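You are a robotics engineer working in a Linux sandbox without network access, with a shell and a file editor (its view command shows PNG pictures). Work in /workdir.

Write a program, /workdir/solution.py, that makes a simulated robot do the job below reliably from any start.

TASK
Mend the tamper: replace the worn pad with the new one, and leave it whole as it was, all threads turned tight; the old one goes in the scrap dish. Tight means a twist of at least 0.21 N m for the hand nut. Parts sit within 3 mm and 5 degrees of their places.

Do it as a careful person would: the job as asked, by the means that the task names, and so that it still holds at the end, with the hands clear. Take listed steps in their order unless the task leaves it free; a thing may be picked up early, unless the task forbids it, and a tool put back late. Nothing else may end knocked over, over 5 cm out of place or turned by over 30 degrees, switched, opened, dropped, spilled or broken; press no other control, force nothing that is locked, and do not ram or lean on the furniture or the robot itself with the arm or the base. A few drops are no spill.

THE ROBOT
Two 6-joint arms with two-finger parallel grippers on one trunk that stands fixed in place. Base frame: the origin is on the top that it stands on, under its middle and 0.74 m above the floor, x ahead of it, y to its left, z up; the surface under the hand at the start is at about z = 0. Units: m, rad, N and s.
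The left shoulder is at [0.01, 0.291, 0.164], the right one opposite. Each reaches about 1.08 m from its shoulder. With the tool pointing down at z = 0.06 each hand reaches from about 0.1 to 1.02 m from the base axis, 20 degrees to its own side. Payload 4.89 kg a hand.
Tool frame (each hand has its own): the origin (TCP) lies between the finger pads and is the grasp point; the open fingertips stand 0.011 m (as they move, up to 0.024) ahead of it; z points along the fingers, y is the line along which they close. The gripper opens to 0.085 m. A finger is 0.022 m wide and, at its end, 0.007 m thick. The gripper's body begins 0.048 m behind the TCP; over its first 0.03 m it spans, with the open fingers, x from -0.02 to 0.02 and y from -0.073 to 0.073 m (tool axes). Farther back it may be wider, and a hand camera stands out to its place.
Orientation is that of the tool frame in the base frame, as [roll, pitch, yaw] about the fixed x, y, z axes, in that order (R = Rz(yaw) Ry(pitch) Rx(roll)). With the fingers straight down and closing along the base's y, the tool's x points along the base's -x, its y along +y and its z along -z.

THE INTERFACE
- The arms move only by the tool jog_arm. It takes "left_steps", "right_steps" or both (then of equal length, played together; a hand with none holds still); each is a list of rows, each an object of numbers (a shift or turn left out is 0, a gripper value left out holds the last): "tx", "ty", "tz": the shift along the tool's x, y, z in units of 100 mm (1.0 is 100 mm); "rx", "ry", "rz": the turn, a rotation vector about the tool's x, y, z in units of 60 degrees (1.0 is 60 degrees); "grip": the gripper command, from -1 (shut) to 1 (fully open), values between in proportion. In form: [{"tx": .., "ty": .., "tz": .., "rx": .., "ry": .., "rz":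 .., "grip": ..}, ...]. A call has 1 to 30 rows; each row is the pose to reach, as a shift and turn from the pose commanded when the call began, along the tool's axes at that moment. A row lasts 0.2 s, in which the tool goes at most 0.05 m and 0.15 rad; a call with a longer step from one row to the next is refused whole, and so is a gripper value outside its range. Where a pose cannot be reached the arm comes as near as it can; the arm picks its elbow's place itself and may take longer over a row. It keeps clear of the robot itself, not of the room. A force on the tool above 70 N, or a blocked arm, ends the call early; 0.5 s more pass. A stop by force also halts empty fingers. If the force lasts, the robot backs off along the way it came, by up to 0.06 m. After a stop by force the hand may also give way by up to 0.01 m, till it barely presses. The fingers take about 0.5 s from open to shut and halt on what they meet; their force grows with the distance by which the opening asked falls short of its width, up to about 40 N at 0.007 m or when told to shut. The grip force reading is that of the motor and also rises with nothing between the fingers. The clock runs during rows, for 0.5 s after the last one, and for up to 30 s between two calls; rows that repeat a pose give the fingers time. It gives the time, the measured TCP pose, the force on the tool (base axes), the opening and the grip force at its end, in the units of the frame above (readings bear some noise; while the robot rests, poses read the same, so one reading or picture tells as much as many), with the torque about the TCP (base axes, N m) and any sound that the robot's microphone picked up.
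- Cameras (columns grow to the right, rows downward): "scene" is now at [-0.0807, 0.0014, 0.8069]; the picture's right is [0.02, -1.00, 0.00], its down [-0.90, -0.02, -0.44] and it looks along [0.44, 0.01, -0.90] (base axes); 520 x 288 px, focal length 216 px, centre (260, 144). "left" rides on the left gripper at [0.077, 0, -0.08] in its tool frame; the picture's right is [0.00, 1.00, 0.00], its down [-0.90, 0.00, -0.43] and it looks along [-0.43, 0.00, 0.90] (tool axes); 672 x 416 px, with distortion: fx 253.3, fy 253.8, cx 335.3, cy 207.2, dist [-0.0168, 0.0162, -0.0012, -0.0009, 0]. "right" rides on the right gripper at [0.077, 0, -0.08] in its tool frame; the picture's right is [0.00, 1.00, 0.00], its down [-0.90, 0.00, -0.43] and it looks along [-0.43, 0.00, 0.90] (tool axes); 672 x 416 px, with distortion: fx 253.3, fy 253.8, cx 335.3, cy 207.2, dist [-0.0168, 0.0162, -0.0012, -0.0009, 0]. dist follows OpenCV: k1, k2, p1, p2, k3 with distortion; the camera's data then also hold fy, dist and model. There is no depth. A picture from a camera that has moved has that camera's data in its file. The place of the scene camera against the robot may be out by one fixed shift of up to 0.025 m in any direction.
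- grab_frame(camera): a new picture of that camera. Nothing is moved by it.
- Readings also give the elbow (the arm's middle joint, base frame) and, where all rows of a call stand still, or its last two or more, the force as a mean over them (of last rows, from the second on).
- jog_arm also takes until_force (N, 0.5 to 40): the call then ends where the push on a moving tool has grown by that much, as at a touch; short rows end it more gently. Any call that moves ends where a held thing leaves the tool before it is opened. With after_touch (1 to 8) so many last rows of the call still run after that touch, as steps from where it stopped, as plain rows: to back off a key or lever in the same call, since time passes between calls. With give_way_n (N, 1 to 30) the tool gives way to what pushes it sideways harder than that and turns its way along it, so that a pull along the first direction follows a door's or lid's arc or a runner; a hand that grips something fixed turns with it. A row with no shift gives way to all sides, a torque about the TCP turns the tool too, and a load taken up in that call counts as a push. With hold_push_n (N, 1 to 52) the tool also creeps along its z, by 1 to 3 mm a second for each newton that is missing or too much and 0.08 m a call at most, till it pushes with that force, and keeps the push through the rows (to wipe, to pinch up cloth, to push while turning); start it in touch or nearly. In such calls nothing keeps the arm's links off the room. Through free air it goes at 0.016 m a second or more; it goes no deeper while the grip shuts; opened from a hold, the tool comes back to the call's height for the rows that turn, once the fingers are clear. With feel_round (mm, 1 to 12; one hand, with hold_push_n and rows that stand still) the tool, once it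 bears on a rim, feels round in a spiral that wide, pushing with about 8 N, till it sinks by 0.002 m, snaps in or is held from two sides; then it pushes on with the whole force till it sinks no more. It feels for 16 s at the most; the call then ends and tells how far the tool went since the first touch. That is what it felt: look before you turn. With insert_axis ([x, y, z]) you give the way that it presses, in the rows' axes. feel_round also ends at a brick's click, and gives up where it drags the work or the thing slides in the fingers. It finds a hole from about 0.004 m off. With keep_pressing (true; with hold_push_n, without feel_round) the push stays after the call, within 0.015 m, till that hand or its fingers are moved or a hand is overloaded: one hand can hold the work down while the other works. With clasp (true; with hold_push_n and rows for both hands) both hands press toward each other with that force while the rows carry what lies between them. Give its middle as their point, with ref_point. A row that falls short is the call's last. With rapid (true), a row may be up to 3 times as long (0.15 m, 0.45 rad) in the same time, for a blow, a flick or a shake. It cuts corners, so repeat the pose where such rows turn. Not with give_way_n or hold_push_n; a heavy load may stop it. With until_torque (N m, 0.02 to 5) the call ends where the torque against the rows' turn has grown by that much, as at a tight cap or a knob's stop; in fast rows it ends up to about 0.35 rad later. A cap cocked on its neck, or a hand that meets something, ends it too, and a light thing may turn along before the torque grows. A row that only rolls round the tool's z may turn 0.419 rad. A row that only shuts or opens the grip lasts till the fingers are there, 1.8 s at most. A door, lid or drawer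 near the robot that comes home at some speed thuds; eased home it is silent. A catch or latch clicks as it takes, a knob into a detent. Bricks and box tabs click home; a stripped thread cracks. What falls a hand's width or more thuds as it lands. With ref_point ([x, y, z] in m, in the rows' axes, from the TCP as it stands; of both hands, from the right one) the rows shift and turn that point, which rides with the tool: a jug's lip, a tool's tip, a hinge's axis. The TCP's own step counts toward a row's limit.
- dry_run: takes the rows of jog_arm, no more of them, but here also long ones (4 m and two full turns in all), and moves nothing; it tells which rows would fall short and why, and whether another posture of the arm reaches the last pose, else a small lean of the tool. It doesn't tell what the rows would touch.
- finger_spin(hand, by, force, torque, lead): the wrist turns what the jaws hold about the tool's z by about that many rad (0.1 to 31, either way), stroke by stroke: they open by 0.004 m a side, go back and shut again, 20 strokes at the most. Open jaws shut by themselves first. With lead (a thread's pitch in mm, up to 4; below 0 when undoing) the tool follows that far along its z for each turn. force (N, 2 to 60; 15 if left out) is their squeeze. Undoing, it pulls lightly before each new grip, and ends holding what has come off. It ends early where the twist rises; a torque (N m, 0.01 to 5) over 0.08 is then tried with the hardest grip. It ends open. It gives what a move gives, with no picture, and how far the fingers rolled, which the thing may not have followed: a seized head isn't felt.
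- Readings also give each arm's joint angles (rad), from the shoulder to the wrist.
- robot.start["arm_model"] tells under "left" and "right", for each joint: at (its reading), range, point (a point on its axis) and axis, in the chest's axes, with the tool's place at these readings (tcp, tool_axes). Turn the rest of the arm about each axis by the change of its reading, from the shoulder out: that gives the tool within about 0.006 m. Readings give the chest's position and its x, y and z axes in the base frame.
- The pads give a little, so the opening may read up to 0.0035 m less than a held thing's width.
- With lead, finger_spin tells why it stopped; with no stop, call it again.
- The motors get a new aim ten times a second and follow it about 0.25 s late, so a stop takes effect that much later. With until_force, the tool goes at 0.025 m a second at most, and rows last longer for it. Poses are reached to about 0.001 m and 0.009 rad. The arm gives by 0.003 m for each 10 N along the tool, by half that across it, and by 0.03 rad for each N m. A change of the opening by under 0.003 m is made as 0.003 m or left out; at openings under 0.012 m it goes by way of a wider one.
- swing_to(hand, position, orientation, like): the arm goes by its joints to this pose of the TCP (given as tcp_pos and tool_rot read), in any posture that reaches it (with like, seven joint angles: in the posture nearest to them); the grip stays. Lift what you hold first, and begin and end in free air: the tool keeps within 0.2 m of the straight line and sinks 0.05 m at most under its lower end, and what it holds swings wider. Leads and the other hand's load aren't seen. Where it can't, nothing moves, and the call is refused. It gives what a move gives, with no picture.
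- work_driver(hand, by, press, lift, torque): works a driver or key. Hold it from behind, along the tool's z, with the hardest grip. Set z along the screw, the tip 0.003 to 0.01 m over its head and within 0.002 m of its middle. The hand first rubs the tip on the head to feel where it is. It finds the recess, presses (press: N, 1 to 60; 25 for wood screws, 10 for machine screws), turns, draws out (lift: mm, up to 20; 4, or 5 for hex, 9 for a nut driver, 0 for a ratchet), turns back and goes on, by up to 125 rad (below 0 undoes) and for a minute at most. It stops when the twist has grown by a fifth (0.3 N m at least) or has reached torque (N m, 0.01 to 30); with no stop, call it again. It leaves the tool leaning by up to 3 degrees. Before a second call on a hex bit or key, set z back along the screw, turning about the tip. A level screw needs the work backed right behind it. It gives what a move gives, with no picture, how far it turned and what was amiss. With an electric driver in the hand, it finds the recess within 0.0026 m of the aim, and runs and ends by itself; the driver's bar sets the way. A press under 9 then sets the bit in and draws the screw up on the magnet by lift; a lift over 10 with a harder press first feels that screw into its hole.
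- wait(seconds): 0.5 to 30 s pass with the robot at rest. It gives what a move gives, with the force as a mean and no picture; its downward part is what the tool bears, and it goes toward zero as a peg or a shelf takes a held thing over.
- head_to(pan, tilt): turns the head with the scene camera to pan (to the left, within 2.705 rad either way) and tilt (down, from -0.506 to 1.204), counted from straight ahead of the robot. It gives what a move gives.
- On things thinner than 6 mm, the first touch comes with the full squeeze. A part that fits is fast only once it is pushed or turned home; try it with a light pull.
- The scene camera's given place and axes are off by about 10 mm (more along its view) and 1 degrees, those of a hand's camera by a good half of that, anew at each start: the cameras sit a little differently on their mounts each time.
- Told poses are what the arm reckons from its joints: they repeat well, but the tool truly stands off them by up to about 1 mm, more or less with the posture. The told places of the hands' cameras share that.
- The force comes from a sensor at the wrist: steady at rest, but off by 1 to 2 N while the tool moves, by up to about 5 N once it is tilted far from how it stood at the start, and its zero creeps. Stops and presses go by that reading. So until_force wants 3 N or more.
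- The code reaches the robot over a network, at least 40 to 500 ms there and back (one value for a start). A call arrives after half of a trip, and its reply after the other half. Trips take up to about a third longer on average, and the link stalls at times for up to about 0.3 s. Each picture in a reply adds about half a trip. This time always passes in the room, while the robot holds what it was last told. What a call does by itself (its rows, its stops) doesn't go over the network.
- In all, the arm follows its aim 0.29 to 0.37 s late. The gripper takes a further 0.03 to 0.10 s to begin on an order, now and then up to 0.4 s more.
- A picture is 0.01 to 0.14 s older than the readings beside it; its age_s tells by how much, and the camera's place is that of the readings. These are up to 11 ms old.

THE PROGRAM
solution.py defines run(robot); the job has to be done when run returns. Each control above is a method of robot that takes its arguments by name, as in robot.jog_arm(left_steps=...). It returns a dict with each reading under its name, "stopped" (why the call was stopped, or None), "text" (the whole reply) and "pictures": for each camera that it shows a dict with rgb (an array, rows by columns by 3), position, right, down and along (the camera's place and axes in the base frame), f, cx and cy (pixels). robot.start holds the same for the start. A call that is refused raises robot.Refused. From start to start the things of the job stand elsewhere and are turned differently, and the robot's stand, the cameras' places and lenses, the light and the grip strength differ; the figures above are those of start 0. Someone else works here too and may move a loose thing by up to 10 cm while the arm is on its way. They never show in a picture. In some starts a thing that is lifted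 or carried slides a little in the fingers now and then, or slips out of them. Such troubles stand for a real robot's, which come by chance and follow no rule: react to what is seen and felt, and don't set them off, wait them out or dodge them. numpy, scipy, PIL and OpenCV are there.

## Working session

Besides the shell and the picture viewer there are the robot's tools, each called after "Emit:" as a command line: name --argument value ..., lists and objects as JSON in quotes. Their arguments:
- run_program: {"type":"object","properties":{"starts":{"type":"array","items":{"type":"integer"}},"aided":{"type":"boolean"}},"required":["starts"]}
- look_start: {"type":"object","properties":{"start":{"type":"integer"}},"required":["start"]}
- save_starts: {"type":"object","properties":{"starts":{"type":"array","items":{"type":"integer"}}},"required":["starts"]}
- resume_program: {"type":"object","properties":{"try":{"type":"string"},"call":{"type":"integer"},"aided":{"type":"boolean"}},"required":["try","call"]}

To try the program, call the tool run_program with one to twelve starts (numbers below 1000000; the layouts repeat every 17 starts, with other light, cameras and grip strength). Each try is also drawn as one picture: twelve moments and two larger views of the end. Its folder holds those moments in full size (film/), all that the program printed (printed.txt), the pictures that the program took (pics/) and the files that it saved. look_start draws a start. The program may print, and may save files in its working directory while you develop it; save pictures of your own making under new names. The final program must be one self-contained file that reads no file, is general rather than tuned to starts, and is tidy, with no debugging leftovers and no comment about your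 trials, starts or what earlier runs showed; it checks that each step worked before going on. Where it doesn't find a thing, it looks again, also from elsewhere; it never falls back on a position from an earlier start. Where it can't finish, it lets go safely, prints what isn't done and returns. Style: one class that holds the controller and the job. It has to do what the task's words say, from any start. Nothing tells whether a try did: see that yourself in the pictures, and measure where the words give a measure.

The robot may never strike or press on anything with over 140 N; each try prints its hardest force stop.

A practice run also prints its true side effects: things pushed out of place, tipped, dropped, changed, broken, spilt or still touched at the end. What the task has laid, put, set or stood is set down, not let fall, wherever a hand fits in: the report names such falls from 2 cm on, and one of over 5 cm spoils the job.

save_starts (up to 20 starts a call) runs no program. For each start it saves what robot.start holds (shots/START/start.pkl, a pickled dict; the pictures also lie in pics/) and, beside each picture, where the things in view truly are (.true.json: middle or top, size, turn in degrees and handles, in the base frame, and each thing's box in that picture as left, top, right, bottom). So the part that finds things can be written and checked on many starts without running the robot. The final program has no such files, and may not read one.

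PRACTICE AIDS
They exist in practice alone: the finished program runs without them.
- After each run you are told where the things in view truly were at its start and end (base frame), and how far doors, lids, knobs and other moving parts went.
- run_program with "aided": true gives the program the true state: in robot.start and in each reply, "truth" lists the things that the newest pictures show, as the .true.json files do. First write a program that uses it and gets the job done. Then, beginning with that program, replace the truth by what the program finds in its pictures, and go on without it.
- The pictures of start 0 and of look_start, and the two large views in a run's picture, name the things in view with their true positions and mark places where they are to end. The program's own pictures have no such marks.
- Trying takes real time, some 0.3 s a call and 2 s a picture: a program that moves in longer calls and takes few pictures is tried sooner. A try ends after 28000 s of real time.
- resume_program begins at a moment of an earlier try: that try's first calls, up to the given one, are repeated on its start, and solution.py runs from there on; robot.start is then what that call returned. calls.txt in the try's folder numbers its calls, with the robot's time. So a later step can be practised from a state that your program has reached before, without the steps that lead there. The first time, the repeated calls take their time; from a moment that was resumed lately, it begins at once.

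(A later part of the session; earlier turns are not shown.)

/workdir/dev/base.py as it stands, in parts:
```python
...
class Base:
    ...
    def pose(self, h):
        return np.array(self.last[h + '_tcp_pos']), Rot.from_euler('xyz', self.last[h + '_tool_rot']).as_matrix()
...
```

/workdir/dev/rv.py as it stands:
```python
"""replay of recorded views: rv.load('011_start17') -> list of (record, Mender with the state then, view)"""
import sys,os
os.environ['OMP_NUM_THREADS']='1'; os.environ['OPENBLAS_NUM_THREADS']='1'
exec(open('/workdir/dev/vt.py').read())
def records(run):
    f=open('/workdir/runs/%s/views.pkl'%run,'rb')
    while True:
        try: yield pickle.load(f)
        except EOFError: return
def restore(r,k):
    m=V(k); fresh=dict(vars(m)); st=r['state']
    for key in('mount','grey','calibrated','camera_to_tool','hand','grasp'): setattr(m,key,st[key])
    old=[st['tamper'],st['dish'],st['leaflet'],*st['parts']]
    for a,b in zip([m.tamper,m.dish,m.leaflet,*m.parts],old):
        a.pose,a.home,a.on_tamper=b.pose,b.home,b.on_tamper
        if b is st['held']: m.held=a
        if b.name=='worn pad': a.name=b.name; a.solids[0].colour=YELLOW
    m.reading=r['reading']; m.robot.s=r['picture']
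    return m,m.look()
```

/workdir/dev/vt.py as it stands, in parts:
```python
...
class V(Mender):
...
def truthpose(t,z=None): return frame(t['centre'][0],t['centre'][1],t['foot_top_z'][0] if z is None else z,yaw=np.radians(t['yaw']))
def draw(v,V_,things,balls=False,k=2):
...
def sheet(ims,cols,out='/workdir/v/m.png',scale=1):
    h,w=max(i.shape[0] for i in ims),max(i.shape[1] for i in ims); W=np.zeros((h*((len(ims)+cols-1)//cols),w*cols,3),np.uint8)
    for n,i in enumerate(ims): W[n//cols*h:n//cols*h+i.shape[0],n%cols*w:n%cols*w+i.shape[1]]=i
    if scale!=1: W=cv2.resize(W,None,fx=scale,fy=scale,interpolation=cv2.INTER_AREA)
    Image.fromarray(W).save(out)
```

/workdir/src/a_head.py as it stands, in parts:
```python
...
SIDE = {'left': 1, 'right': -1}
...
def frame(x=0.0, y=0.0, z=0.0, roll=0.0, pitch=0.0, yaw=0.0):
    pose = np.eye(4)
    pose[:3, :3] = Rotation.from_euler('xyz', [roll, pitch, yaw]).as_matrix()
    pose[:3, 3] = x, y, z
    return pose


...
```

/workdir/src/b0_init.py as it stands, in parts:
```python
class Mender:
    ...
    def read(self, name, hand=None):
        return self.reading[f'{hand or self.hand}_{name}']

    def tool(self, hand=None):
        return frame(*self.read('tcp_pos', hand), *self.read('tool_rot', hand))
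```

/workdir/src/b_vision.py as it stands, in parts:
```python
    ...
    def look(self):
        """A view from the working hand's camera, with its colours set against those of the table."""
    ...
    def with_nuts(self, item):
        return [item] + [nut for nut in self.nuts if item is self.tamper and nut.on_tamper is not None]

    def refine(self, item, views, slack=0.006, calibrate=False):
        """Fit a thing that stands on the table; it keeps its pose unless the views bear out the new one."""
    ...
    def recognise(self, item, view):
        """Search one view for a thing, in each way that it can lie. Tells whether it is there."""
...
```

View /workdir/v/m.png

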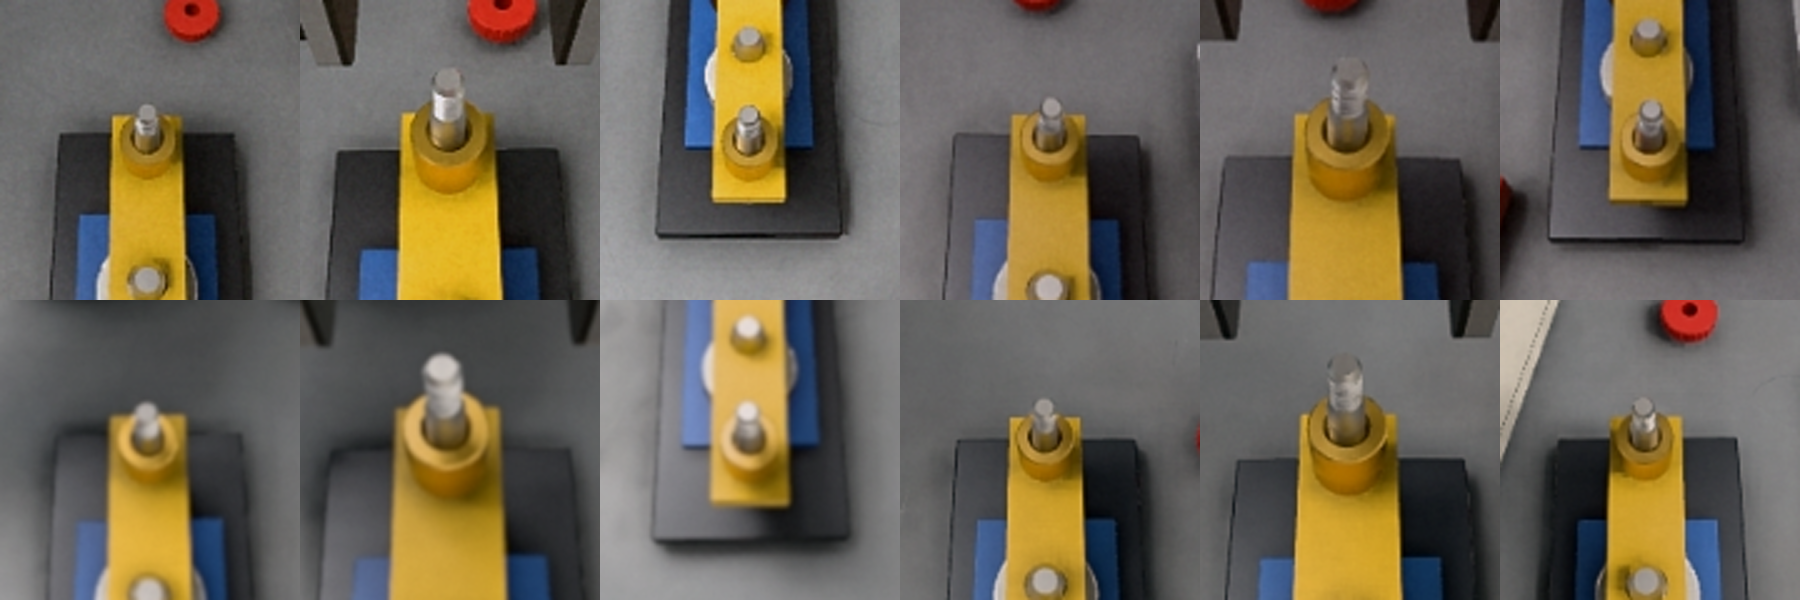

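```bash
cd /workdir; grep -n "refine(tamper.*calibrate\|recognise(tamper\|approach.*\[\]" runs/011_start25/log.txt | cut -c1-160; cat > dev/t12.py <<'EOF'
exec(open('/workdir/dev/rv.py').read())
R=list(records('011_start25'))
ims=[]
for i,r in enumerate(R):
    m,v=restore(r,25)
    print(i,m.hand,np.round(v.tool[:3,3],3),np.round(v.mount[:3,3]*1000,1),np.round(Rotation.from_matrix(v.mount[:3,:3]).as_rotvec(degrees=True),2), None if m.tamper.pose is None else np.round(m.tamper.pose[:2,3],4))
    if m.hand=='right' and len(ims)<4: ims.append(draw(v,m,m.with_nuts(m.tamper),k=1))
print([t for t in R[0]['truth'] if 'plate' in t['name']])
sheet(ims,2)
EOF
python3 dev/t12.py
```

```text
10:  11.4   recognise(tamper, view) -> True <0.2668 0.0895 0.0000 h-163.4 t0.0>
17:  16.8   refine(tamper, [view view], 0.025, calibrate=True) -> 0.7698 <0.2618 0.0897 0.0000 h-163.4 t0.0>
22:  21.4   refine(tamper, [3], 0.01667, calibrate=True) -> 0.8348 <0.2623 0.0903 0.0000 h-163.1 t0.0>
27:  29.7   refine(tamper, [4], 0.0125, calibrate=True) -> 0.9038 <0.2622 0.0901 0.0000 h-163.3 t0.0>
32:  34.4   refine(tamper, [5], 0.01, calibrate=True) -> 0.8904 <0.2622 0.0901 0.0000 h-163.3 t0.0>
37:  37.4   refine(tamper, [6], 0.008333, calibrate=True) -> 0.878 <0.2621 0.0901 0.0000 h-163.1 t0.0>
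66:  66.8   refine(tamper, [13], calibrate=True) -> 0.8951 <0.2623 0.0900 0.0000 h-163.0 t0.0>
83:  82.1   refine(tamper, [view view], 0.025, calibrate=True) -> 0.879 <0.2656 0.0464 0.0000 h-165.6 t0.0>
88:  86.7   refine(tamper, [3], 0.01667, calibrate=True) -> 0.5761 <0.2647 0.0540 0.0000 h-165.2 t0.0>
99:  90.1   refine(tamper, [4], 0.0125, calibrate=True) -> 0.3625 <0.2648 0.0624 0.0000 h-165.1 t0.0>
104:  94.9   refine(tamper, [5], 0.01, calibrate=True) -> 0.5558 <0.2616 0.0659 0.0000 h-164.3 t0.0>
109:  99.7   refine(tamper, [6], 0.008333, calibrate=True) -> 0.3797 <0.2550 0.0696 0.0000 h-164.5 t0.0>
130: 120.5   refine(tamper, [11], calibrate=True) -> 0.2704 <0.2501 0.0690 0.0000 h-163.1 t0.0>
0 left [0.42  0.2   0.381] [0. 0. 0.] [0. 0. 0.] None
1 left [0.267 0.091 0.299] [0. 0. 0.] [0. 0. 0.] [0.2668 0.0895]
2 left [0.267 0.089 0.299] [-1.5 -3.8  0.4] [ 0.36  0.44 -0.01] [0.2618 0.0897]
3 left [0.267 0.089 0.3  ] [-0.8 -4.6  0.2] [ 0.29  0.5  -0.37] [0.2623 0.0903]
4 left [0.268 0.089 0.3  ] [-0.2 -5.   0.3] [ 0.19  0.38 -0.17] [0.2622 0.0901]
5 left [0.205 0.072 0.19 ] [-0.3 -5.   0.3] [ 0.2   0.39 -0.19] [0.2622 0.0901]
6 left [0.205 0.073 0.189] [-0.7 -4.5  0.1] [ 0.27  0.47 -0.32] [0.2621 0.0901]
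7 left [0.205 0.073 0.19 ] [-0.7 -4.5  0.1] [ 0.27  0.47 -0.32] [0.2621 0.0901]
8 left [0.206 0.073 0.19 ] [-0.7 -4.5  0.1] [ 0.27  0.47 -0.32] [0.2621 0.0901]
9 left [0.32  0.108 0.19 ] [-0.7 -4.5  0.1] [ 0.27  0.47 -0.32] [0.2621 0.0901]
10 left [0.319 0.107 0.19 ] [-0.7 -4.5  0.1] [ 0.27  0.47 -0.32] [0.2621 0.0901]
11 left [0.321 0.107 0.19 ] [-0.7 -4.5  0.1] [ 0.27  0.47 -0.32] [0.2621 0.0901]
12 left [0.321 0.107 0.189] [-0.7 -4.5  0.1] [ 0.27  0.47 -0.32] [0.2621 0.0901]
13 right [ 0.419 -0.2    0.38 ] [0. 0. 0.] [0. 0. 0.] [0.2623 0.09  ]
14 right [0.263 0.09  0.301] [0. 0. 0.] [0. 0. 0.] [0.2623 0.09  ]
15 right [0.263 0.091 0.3  ] [-37.5  -8.7  -1.2] [ 0.22 -1.01  2.32] [0.2656 0.0464]
16 right [0.206 0.038 0.19 ] [-30.2  -7.6  -0.6] [ 0.21 -0.88  1.91] [0.2647 0.054 ]
17 right [0.206 0.039 0.19 ] [-22.3  -0.6   0.8] [ 1.   -0.84  1.8 ] [0.2648 0.0624]
18 right [0.206 0.037 0.19 ] [-16.5  -7.1  -0.6] [ 0.15 -0.87  1.03] [0.2616 0.0659]
19 right [0.207 0.037 0.19 ] [ -8.4 -12.2  -2.5] [ 0.17 -1.34  1.04] [0.255  0.0696]
20 right [0.315 0.084 0.188] [ -8.4 -12.2  -2.5] [ 0.17 -1.34  1.04] [0.255  0.0696]
21 right [0.312 0.083 0.19 ] [ -8.4 -12.2  -2.5] [ 0.17 -1.34  1.04] [0.255  0.0696]
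22 right [0.312 0.086 0.19 ] [ -8.4 -12.2  -2.5] [ 0.17 -1.34  1.04] [0.255  0.0696]
23 right [0.314 0.085 0.19 ] [ -8.4 -12.2  -2.5] [ 0.17 -1.34  1.04] [0.255  0.0696]
[{'name': 'setting plate', 'centre': [0.262, 0.09, 0.059], 'size': [0.32, 0.09, 0.118], 'yaw': -163.0, 'tilt': 0, 'foot_top_z': [0.0, 0.118]}]
```

View /workdir/v/m.png

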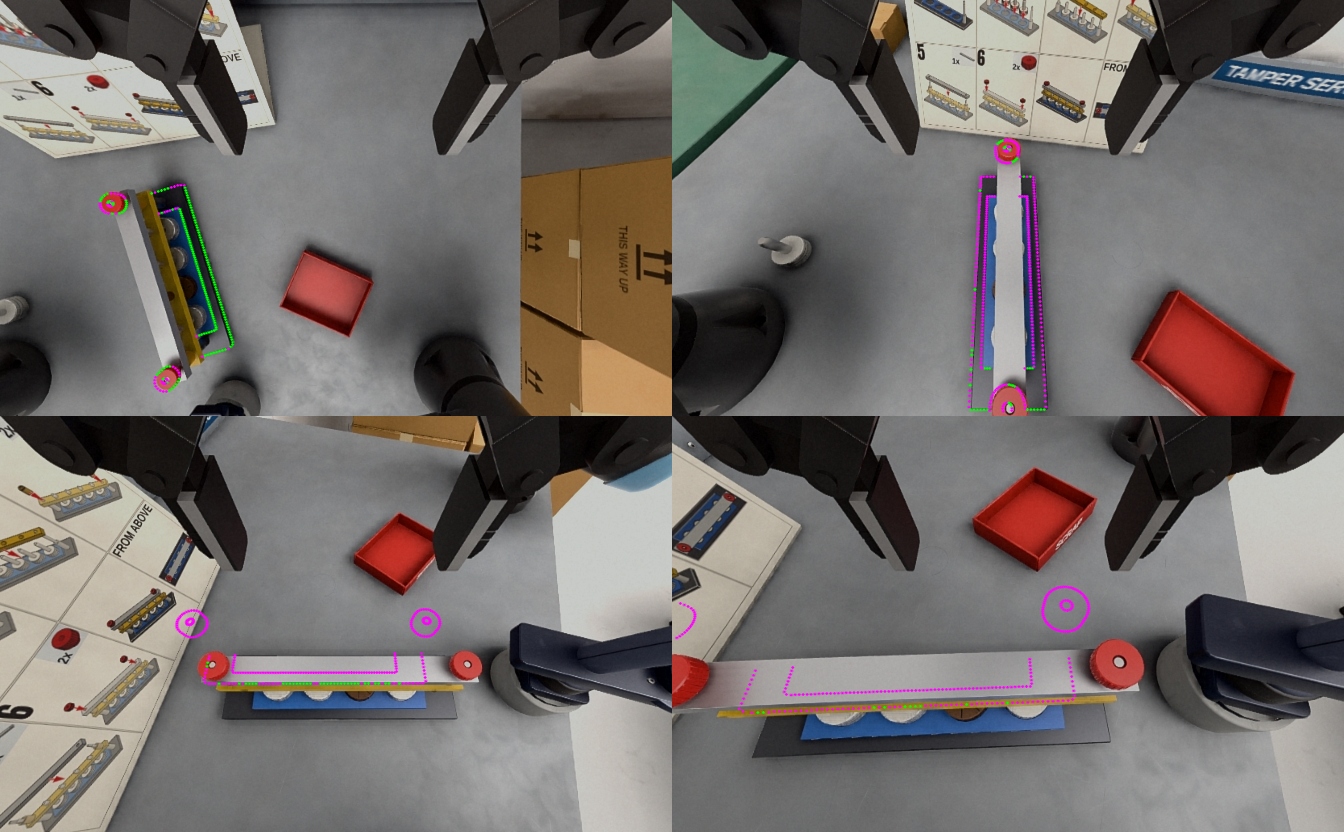

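```bash
cd /workdir; cat > dev/t13.py <<'EOF'
exec(open('/workdir/dev/rv.py').read())
variant=sys.argv[1]; rng=np.random.default_rng(1)
for k in (17,18,20,22,23,24,25,26,27,29,30,32):
    R=[]
    for r in records('011_start%d'%k):
        if len(r['state']['calibrated'])==2: break
        R.append(r)
    tp=truthpose([t for t in R[0]['truth'] if 'plate' in t['name']][0]); out=[]
    for trial in range(3):
        m=V(k)
        for hand in SIDE:
            m.hand=hand; views=[]
            if trial: m.mount[hand][:]=frame(*rng.normal(0,.004,3),*rng.normal(0,.007,3))
            for r in R:
                if r['state']['hand']==hand:
                    m.reading=r['reading']; m.robot.s=r['picture']; views.append(m.look())
            if m.tamper.pose is None and not m.recognise(m.tamper,views[0]): out.append('NOTFOUND'); break
            if variant=='a':
                for n in range(3,7): m.refine(m.tamper,views[:n],.075/n,calibrate=True)
            elif variant=='b':
                for s in (.03,.015): m.refine(m.tamper,views,s,calibrate=True)
            elif variant=='c':
                for n in (3,5,8): m.refine(m.tamper,views[:n],.075/n,calibrate=True)
            q=m.refine(m.tamper,views,calibrate=True)
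            out.append('%.2f/%.1f'%(q,1000*norm(m.tamper.pose[:2,3]-tp[:2,3])))
        out.append('|')
    print(k,*out,flush=True)
EOF
(python3 dev/t13.py a > /tmp/a.txt &  python3 dev/t13.py b > /tmp/b.txt; wait); paste /tmp/a.txt /tmp/b.txt
```

```text
17 0.81/1.2 0.87/2.1 | 0.81/1.2 0.87/2.1 | 0.81/1.2 0.87/2.1 |	17 0.81/1.2 0.87/2.1 | 0.81/1.2 0.87/2.1 | 0.81/1.2 0.87/2.1 |
18 0.89/0.8 0.84/0.9 | 0.89/0.8 0.84/0.9 | 0.89/0.8 0.84/0.9 |	18 0.89/0.8 0.84/0.9 | 0.31/38.5 0.20/38.6 | 0.31/38.5 0.05/21.4 |
20 0.80/0.2 0.76/1.4 | 0.80/0.2 0.76/1.4 | 0.80/0.2 0.76/1.4 |	20 0.80/0.2 0.76/1.4 | 0.80/0.2 0.76/1.4 | 0.80/0.2 0.76/1.4 |
22 0.82/0.9 0.76/1.1 | 0.82/0.9 0.76/1.1 | 0.82/0.9 0.76/1.1 |	22 0.82/0.9 0.76/1.1 | 0.82/0.9 0.76/1.1 | 0.82/0.9 0.76/1.1 |
23 0.79/1.5 0.82/1.1 | 0.79/1.5 0.82/1.1 | 0.79/1.5 0.82/1.1 |	23 0.79/1.5 0.82/1.1 | 0.79/1.5 0.82/1.1 | 0.79/1.5 0.82/1.1 |
24 0.82/0.2 0.85/1.3 | 0.82/0.2 0.85/1.3 | 0.82/0.2 0.85/1.3 |	24 0.82/0.2 0.86/1.3 | 0.82/0.2 0.85/1.3 | 0.82/0.2 0.85/1.3 |
25 0.90/0.3 0.90/0.3 | 0.90/0.3 0.90/0.3 | 0.90/0.3 0.90/0.3 |	25 0.90/0.3 0.90/0.3 | 0.90/0.3 0.90/0.3 | 0.90/0.3 0.90/0.3 |
26 0.90/0.7 0.84/1.9 | 0.90/0.7 0.84/1.9 | 0.90/0.7 0.84/1.9 |	26 0.90/0.7 0.84/1.9 | 0.90/0.7 0.84/1.9 | 0.90/0.7 0.84/1.9 |
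27 0.79/1.2 0.78/1.0 | 0.79/1.2 0.78/1.0 | 0.79/1.2 0.78/1.0 |	27 0.79/1.2 0.78/1.0 | 0.79/1.2 0.78/1.0 | 0.79/1.2 0.78/1.0 |
29 0.80/0.9 0.84/0.6 | 0.80/0.9 0.84/0.6 | 0.80/0.9 0.84/0.6 |	29 0.80/0.9 0.84/0.6 | 0.80/0.9 0.84/0.6 | 0.80/0.9 0.84/0.6 |
30 0.76/0.7 0.83/1.7 | 0.76/0.7 0.83/1.7 | 0.76/0.7 0.83/1.7 |	30 0.76/0.7 0.83/1.7 | 0.76/0.7 0.83/1.7 | 0.76/0.7 0.83/1.7 |
32 0.86/1.0 0.87/0.6 | 0.86/1.0 0.87/0.5 | 0.86/1.0 0.87/0.6 |	32 0.86/1.0 0.87/0.6 | 0.86/1.0 0.87/0.5 | 0.86/1.0 0.87/0.5 |
```

```bash
cd /workdir; cat > dev/t14.py <<'EOF'
import glob,re
for d in sorted(glob.glob('/workdir/runs/011_start*')):
    L=[l for l in open(d+'/raw.txt') if 'jog_arm' in l]; out=[]
    def v(l): 
        a=re.findall(r'\[([^\]]*)\]',l); return float(a[0].split(',')[2]),float(a[2].split(',')[2])
    for i,l in enumerate(L):
        if re.search(r" 2 \{('t[xy]': [-0-9.]+, )*'tz': -0.02\}",l) and i:
            z0,f0=v(L[i-1]); z1,f1=v(l); out.append('%.1f/%.0f'%(1000*(z1-z0),f1-f0))
    print(d[-7:],*out)
EOF
python3 dev/t14.py; grep -B4 -A3 "until_force': 25" runs/011_start18/raw.txt | head -12 | cut -c1-200
```

```text
start17 0.0/-6 0.0/-6 0.0/-6 0.0/-6 0.0/-7 0.0/-3 0.0/-6 2.2/-0 0.0/-6 0.0/-7 0.1/-7 0.0/-7 0.0/-6 0.0/-6 0.0/-6 1.8/-0
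start18 0.0/-2
start20 0.0/-6 0.0/-6 0.0/-6 0.0/-6 0.0/-6 0.0/-6 2.2/-1 0.0/-6 0.0/-6 0.0/-5 0.0/-6 0.0/-6 0.1/-6 0.0/-6 1.8/-0
start22 0.0/-6 0.0/-6 0.0/-5 0.0/-5 0.0/-6 0.0/-5 1.9/-1 0.0/-5 0.0/-5 0.0/-5 0.0/-2
start23 0.0/-4 0.0/-4 0.0/-4 0.0/-4 0.0/-4 0.0/-5 0.0/-4 0.0/-4 0.0/-4 0.0/-4 0.0/-4 1.3/0 0.0/-4 0.0/-5 0.0/-6 0.0/-5 0.0/-4 0.0/-5 0.0/-5 1.9/-0
start24 0.0/-5 0.0/-5 0.0/-6 0.0/-6 0.0/-3 0.0/-5 0.1/-5 1.8/-1 0.0/-6 0.1/-6 0.1/-6 0.0/-6 0.0/-6 0.0/-3 0.0/-6 2.1/-0
start25
start26 0.0/-7 0.0/-7 0.0/-5 0.0/-2
start27 0.0/-6 0.0/-7 0.0/-6 0.0/-6 0.0/-7 0.0/-6 1.9/-0 0.0/-4 0.0/-5 0.1/-5 0.0/-5 0.0/-5 0.0/-4 0.0/-5 1.2/-2
start29 0.0/-7 0.0/-7 0.0/-6 0.0/-6 0.0/-7 0.0/-7 2.0/-0 0.0/-6 0.0/-6 0.0/-5 0.1/-6 0.0/-6 0.0/-6 0.0/-7 2.0/-0
start30 0.0/-4 0.0/-5 0.0/-4 0.0/-4 0.0/-5 0.0/-5 0.0/-5 0.0/-5 0.0/-5 2.3/-1 0.0/-6 0.0/-6 0.0/-6 0.0/-7 0.0/-6 0.0/-6 0.0/-6 1.9/-0
start32 0.0/-6 0.0/-7 -0.1/-4 0.0/-5 0.0/-5 0.0/-6 0.0/-5 2.0/0 0.0/-6 0.0/-7 0.0/-6 0.0/-3 0.0/-6 0.1/-7 0.0/-7 2.1/-1
92 119.7 jog_arm right 1 {'grip': -1.0}  [0.2129, 0.1632, 0.1284] [3.138, 0.004, 1.759] [3.3, 1.4, 0.6] [0.05, -0.03, 0.01] 0.0292 42.0  
93 122.9 jog_arm right 12 {'rz': -3.992, 'tz': -0.008}  [0.2146, 0.1608, 0.1292] [3.136, -0.009, -0.337] [5.0, -6.8, 1.4] [0.13, -0.21, -0.02] 0.0292 41.3  
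94 124.1 jog_arm right 2 {'tz': -0.02}  [0.2145, 0.1608, 0.1292] [3.138, -0.01, -0.337] [8.0, -7.1, -1.1] [0.17, -0.21, 0.0] 0.0292 41.7  
95 125.2 jog_arm right 2 {'tz': 0.02}  [0.2145, 0.1608, 0.1292] [3.138, -0.01, -0.337] [7.6, -8.1, 1.5] [0.18, -0.2, -0.01] 0.0292 42.2  
96 126.9 jog_arm right 5 {'tx': 0.003, 'ty': 0.001, 'tz': -0.328} {'until_force': 25} [0.2114, 0.1603, 0.1287] [3.127, -0.004, -0.332] [-2.5, 4.6, -4.6] [-0.01, -0.05, -0.04] 0.0292 41.0 stopped in ro
97 129.5 jog_arm right 6 {'tx': 0.002, 'ty': 0.006, 'tz': -0.413} {'until_force': 30} [0.2132, 0.1567, 0.1604] [3.133, -0.007, -0.333] [2.5, -6.5, -25.8] [0.4, -0.28, -0.06] 0.0296 41.9  
98 None dry_run right 8 {'tx': 1.453, 'ty': -0.886, 'tz': 1.355, 'rx': 0.006, 'ry': -0.01, 'rz': 0.5}         
99 131.5 jog_arm right 6 {'tx': 1.458, 'ty': -0.881, 'tz': 0.755, 'rx': 0.006, 'ry': -0.01, 'rz': 0.5}  [0.3438, 0.1882, 0.1328] [3.089, 0.031, -0.754] [-4.0, 12.8, -6.8] [0.38, -0.16, -0.04] 0.0292 4
```

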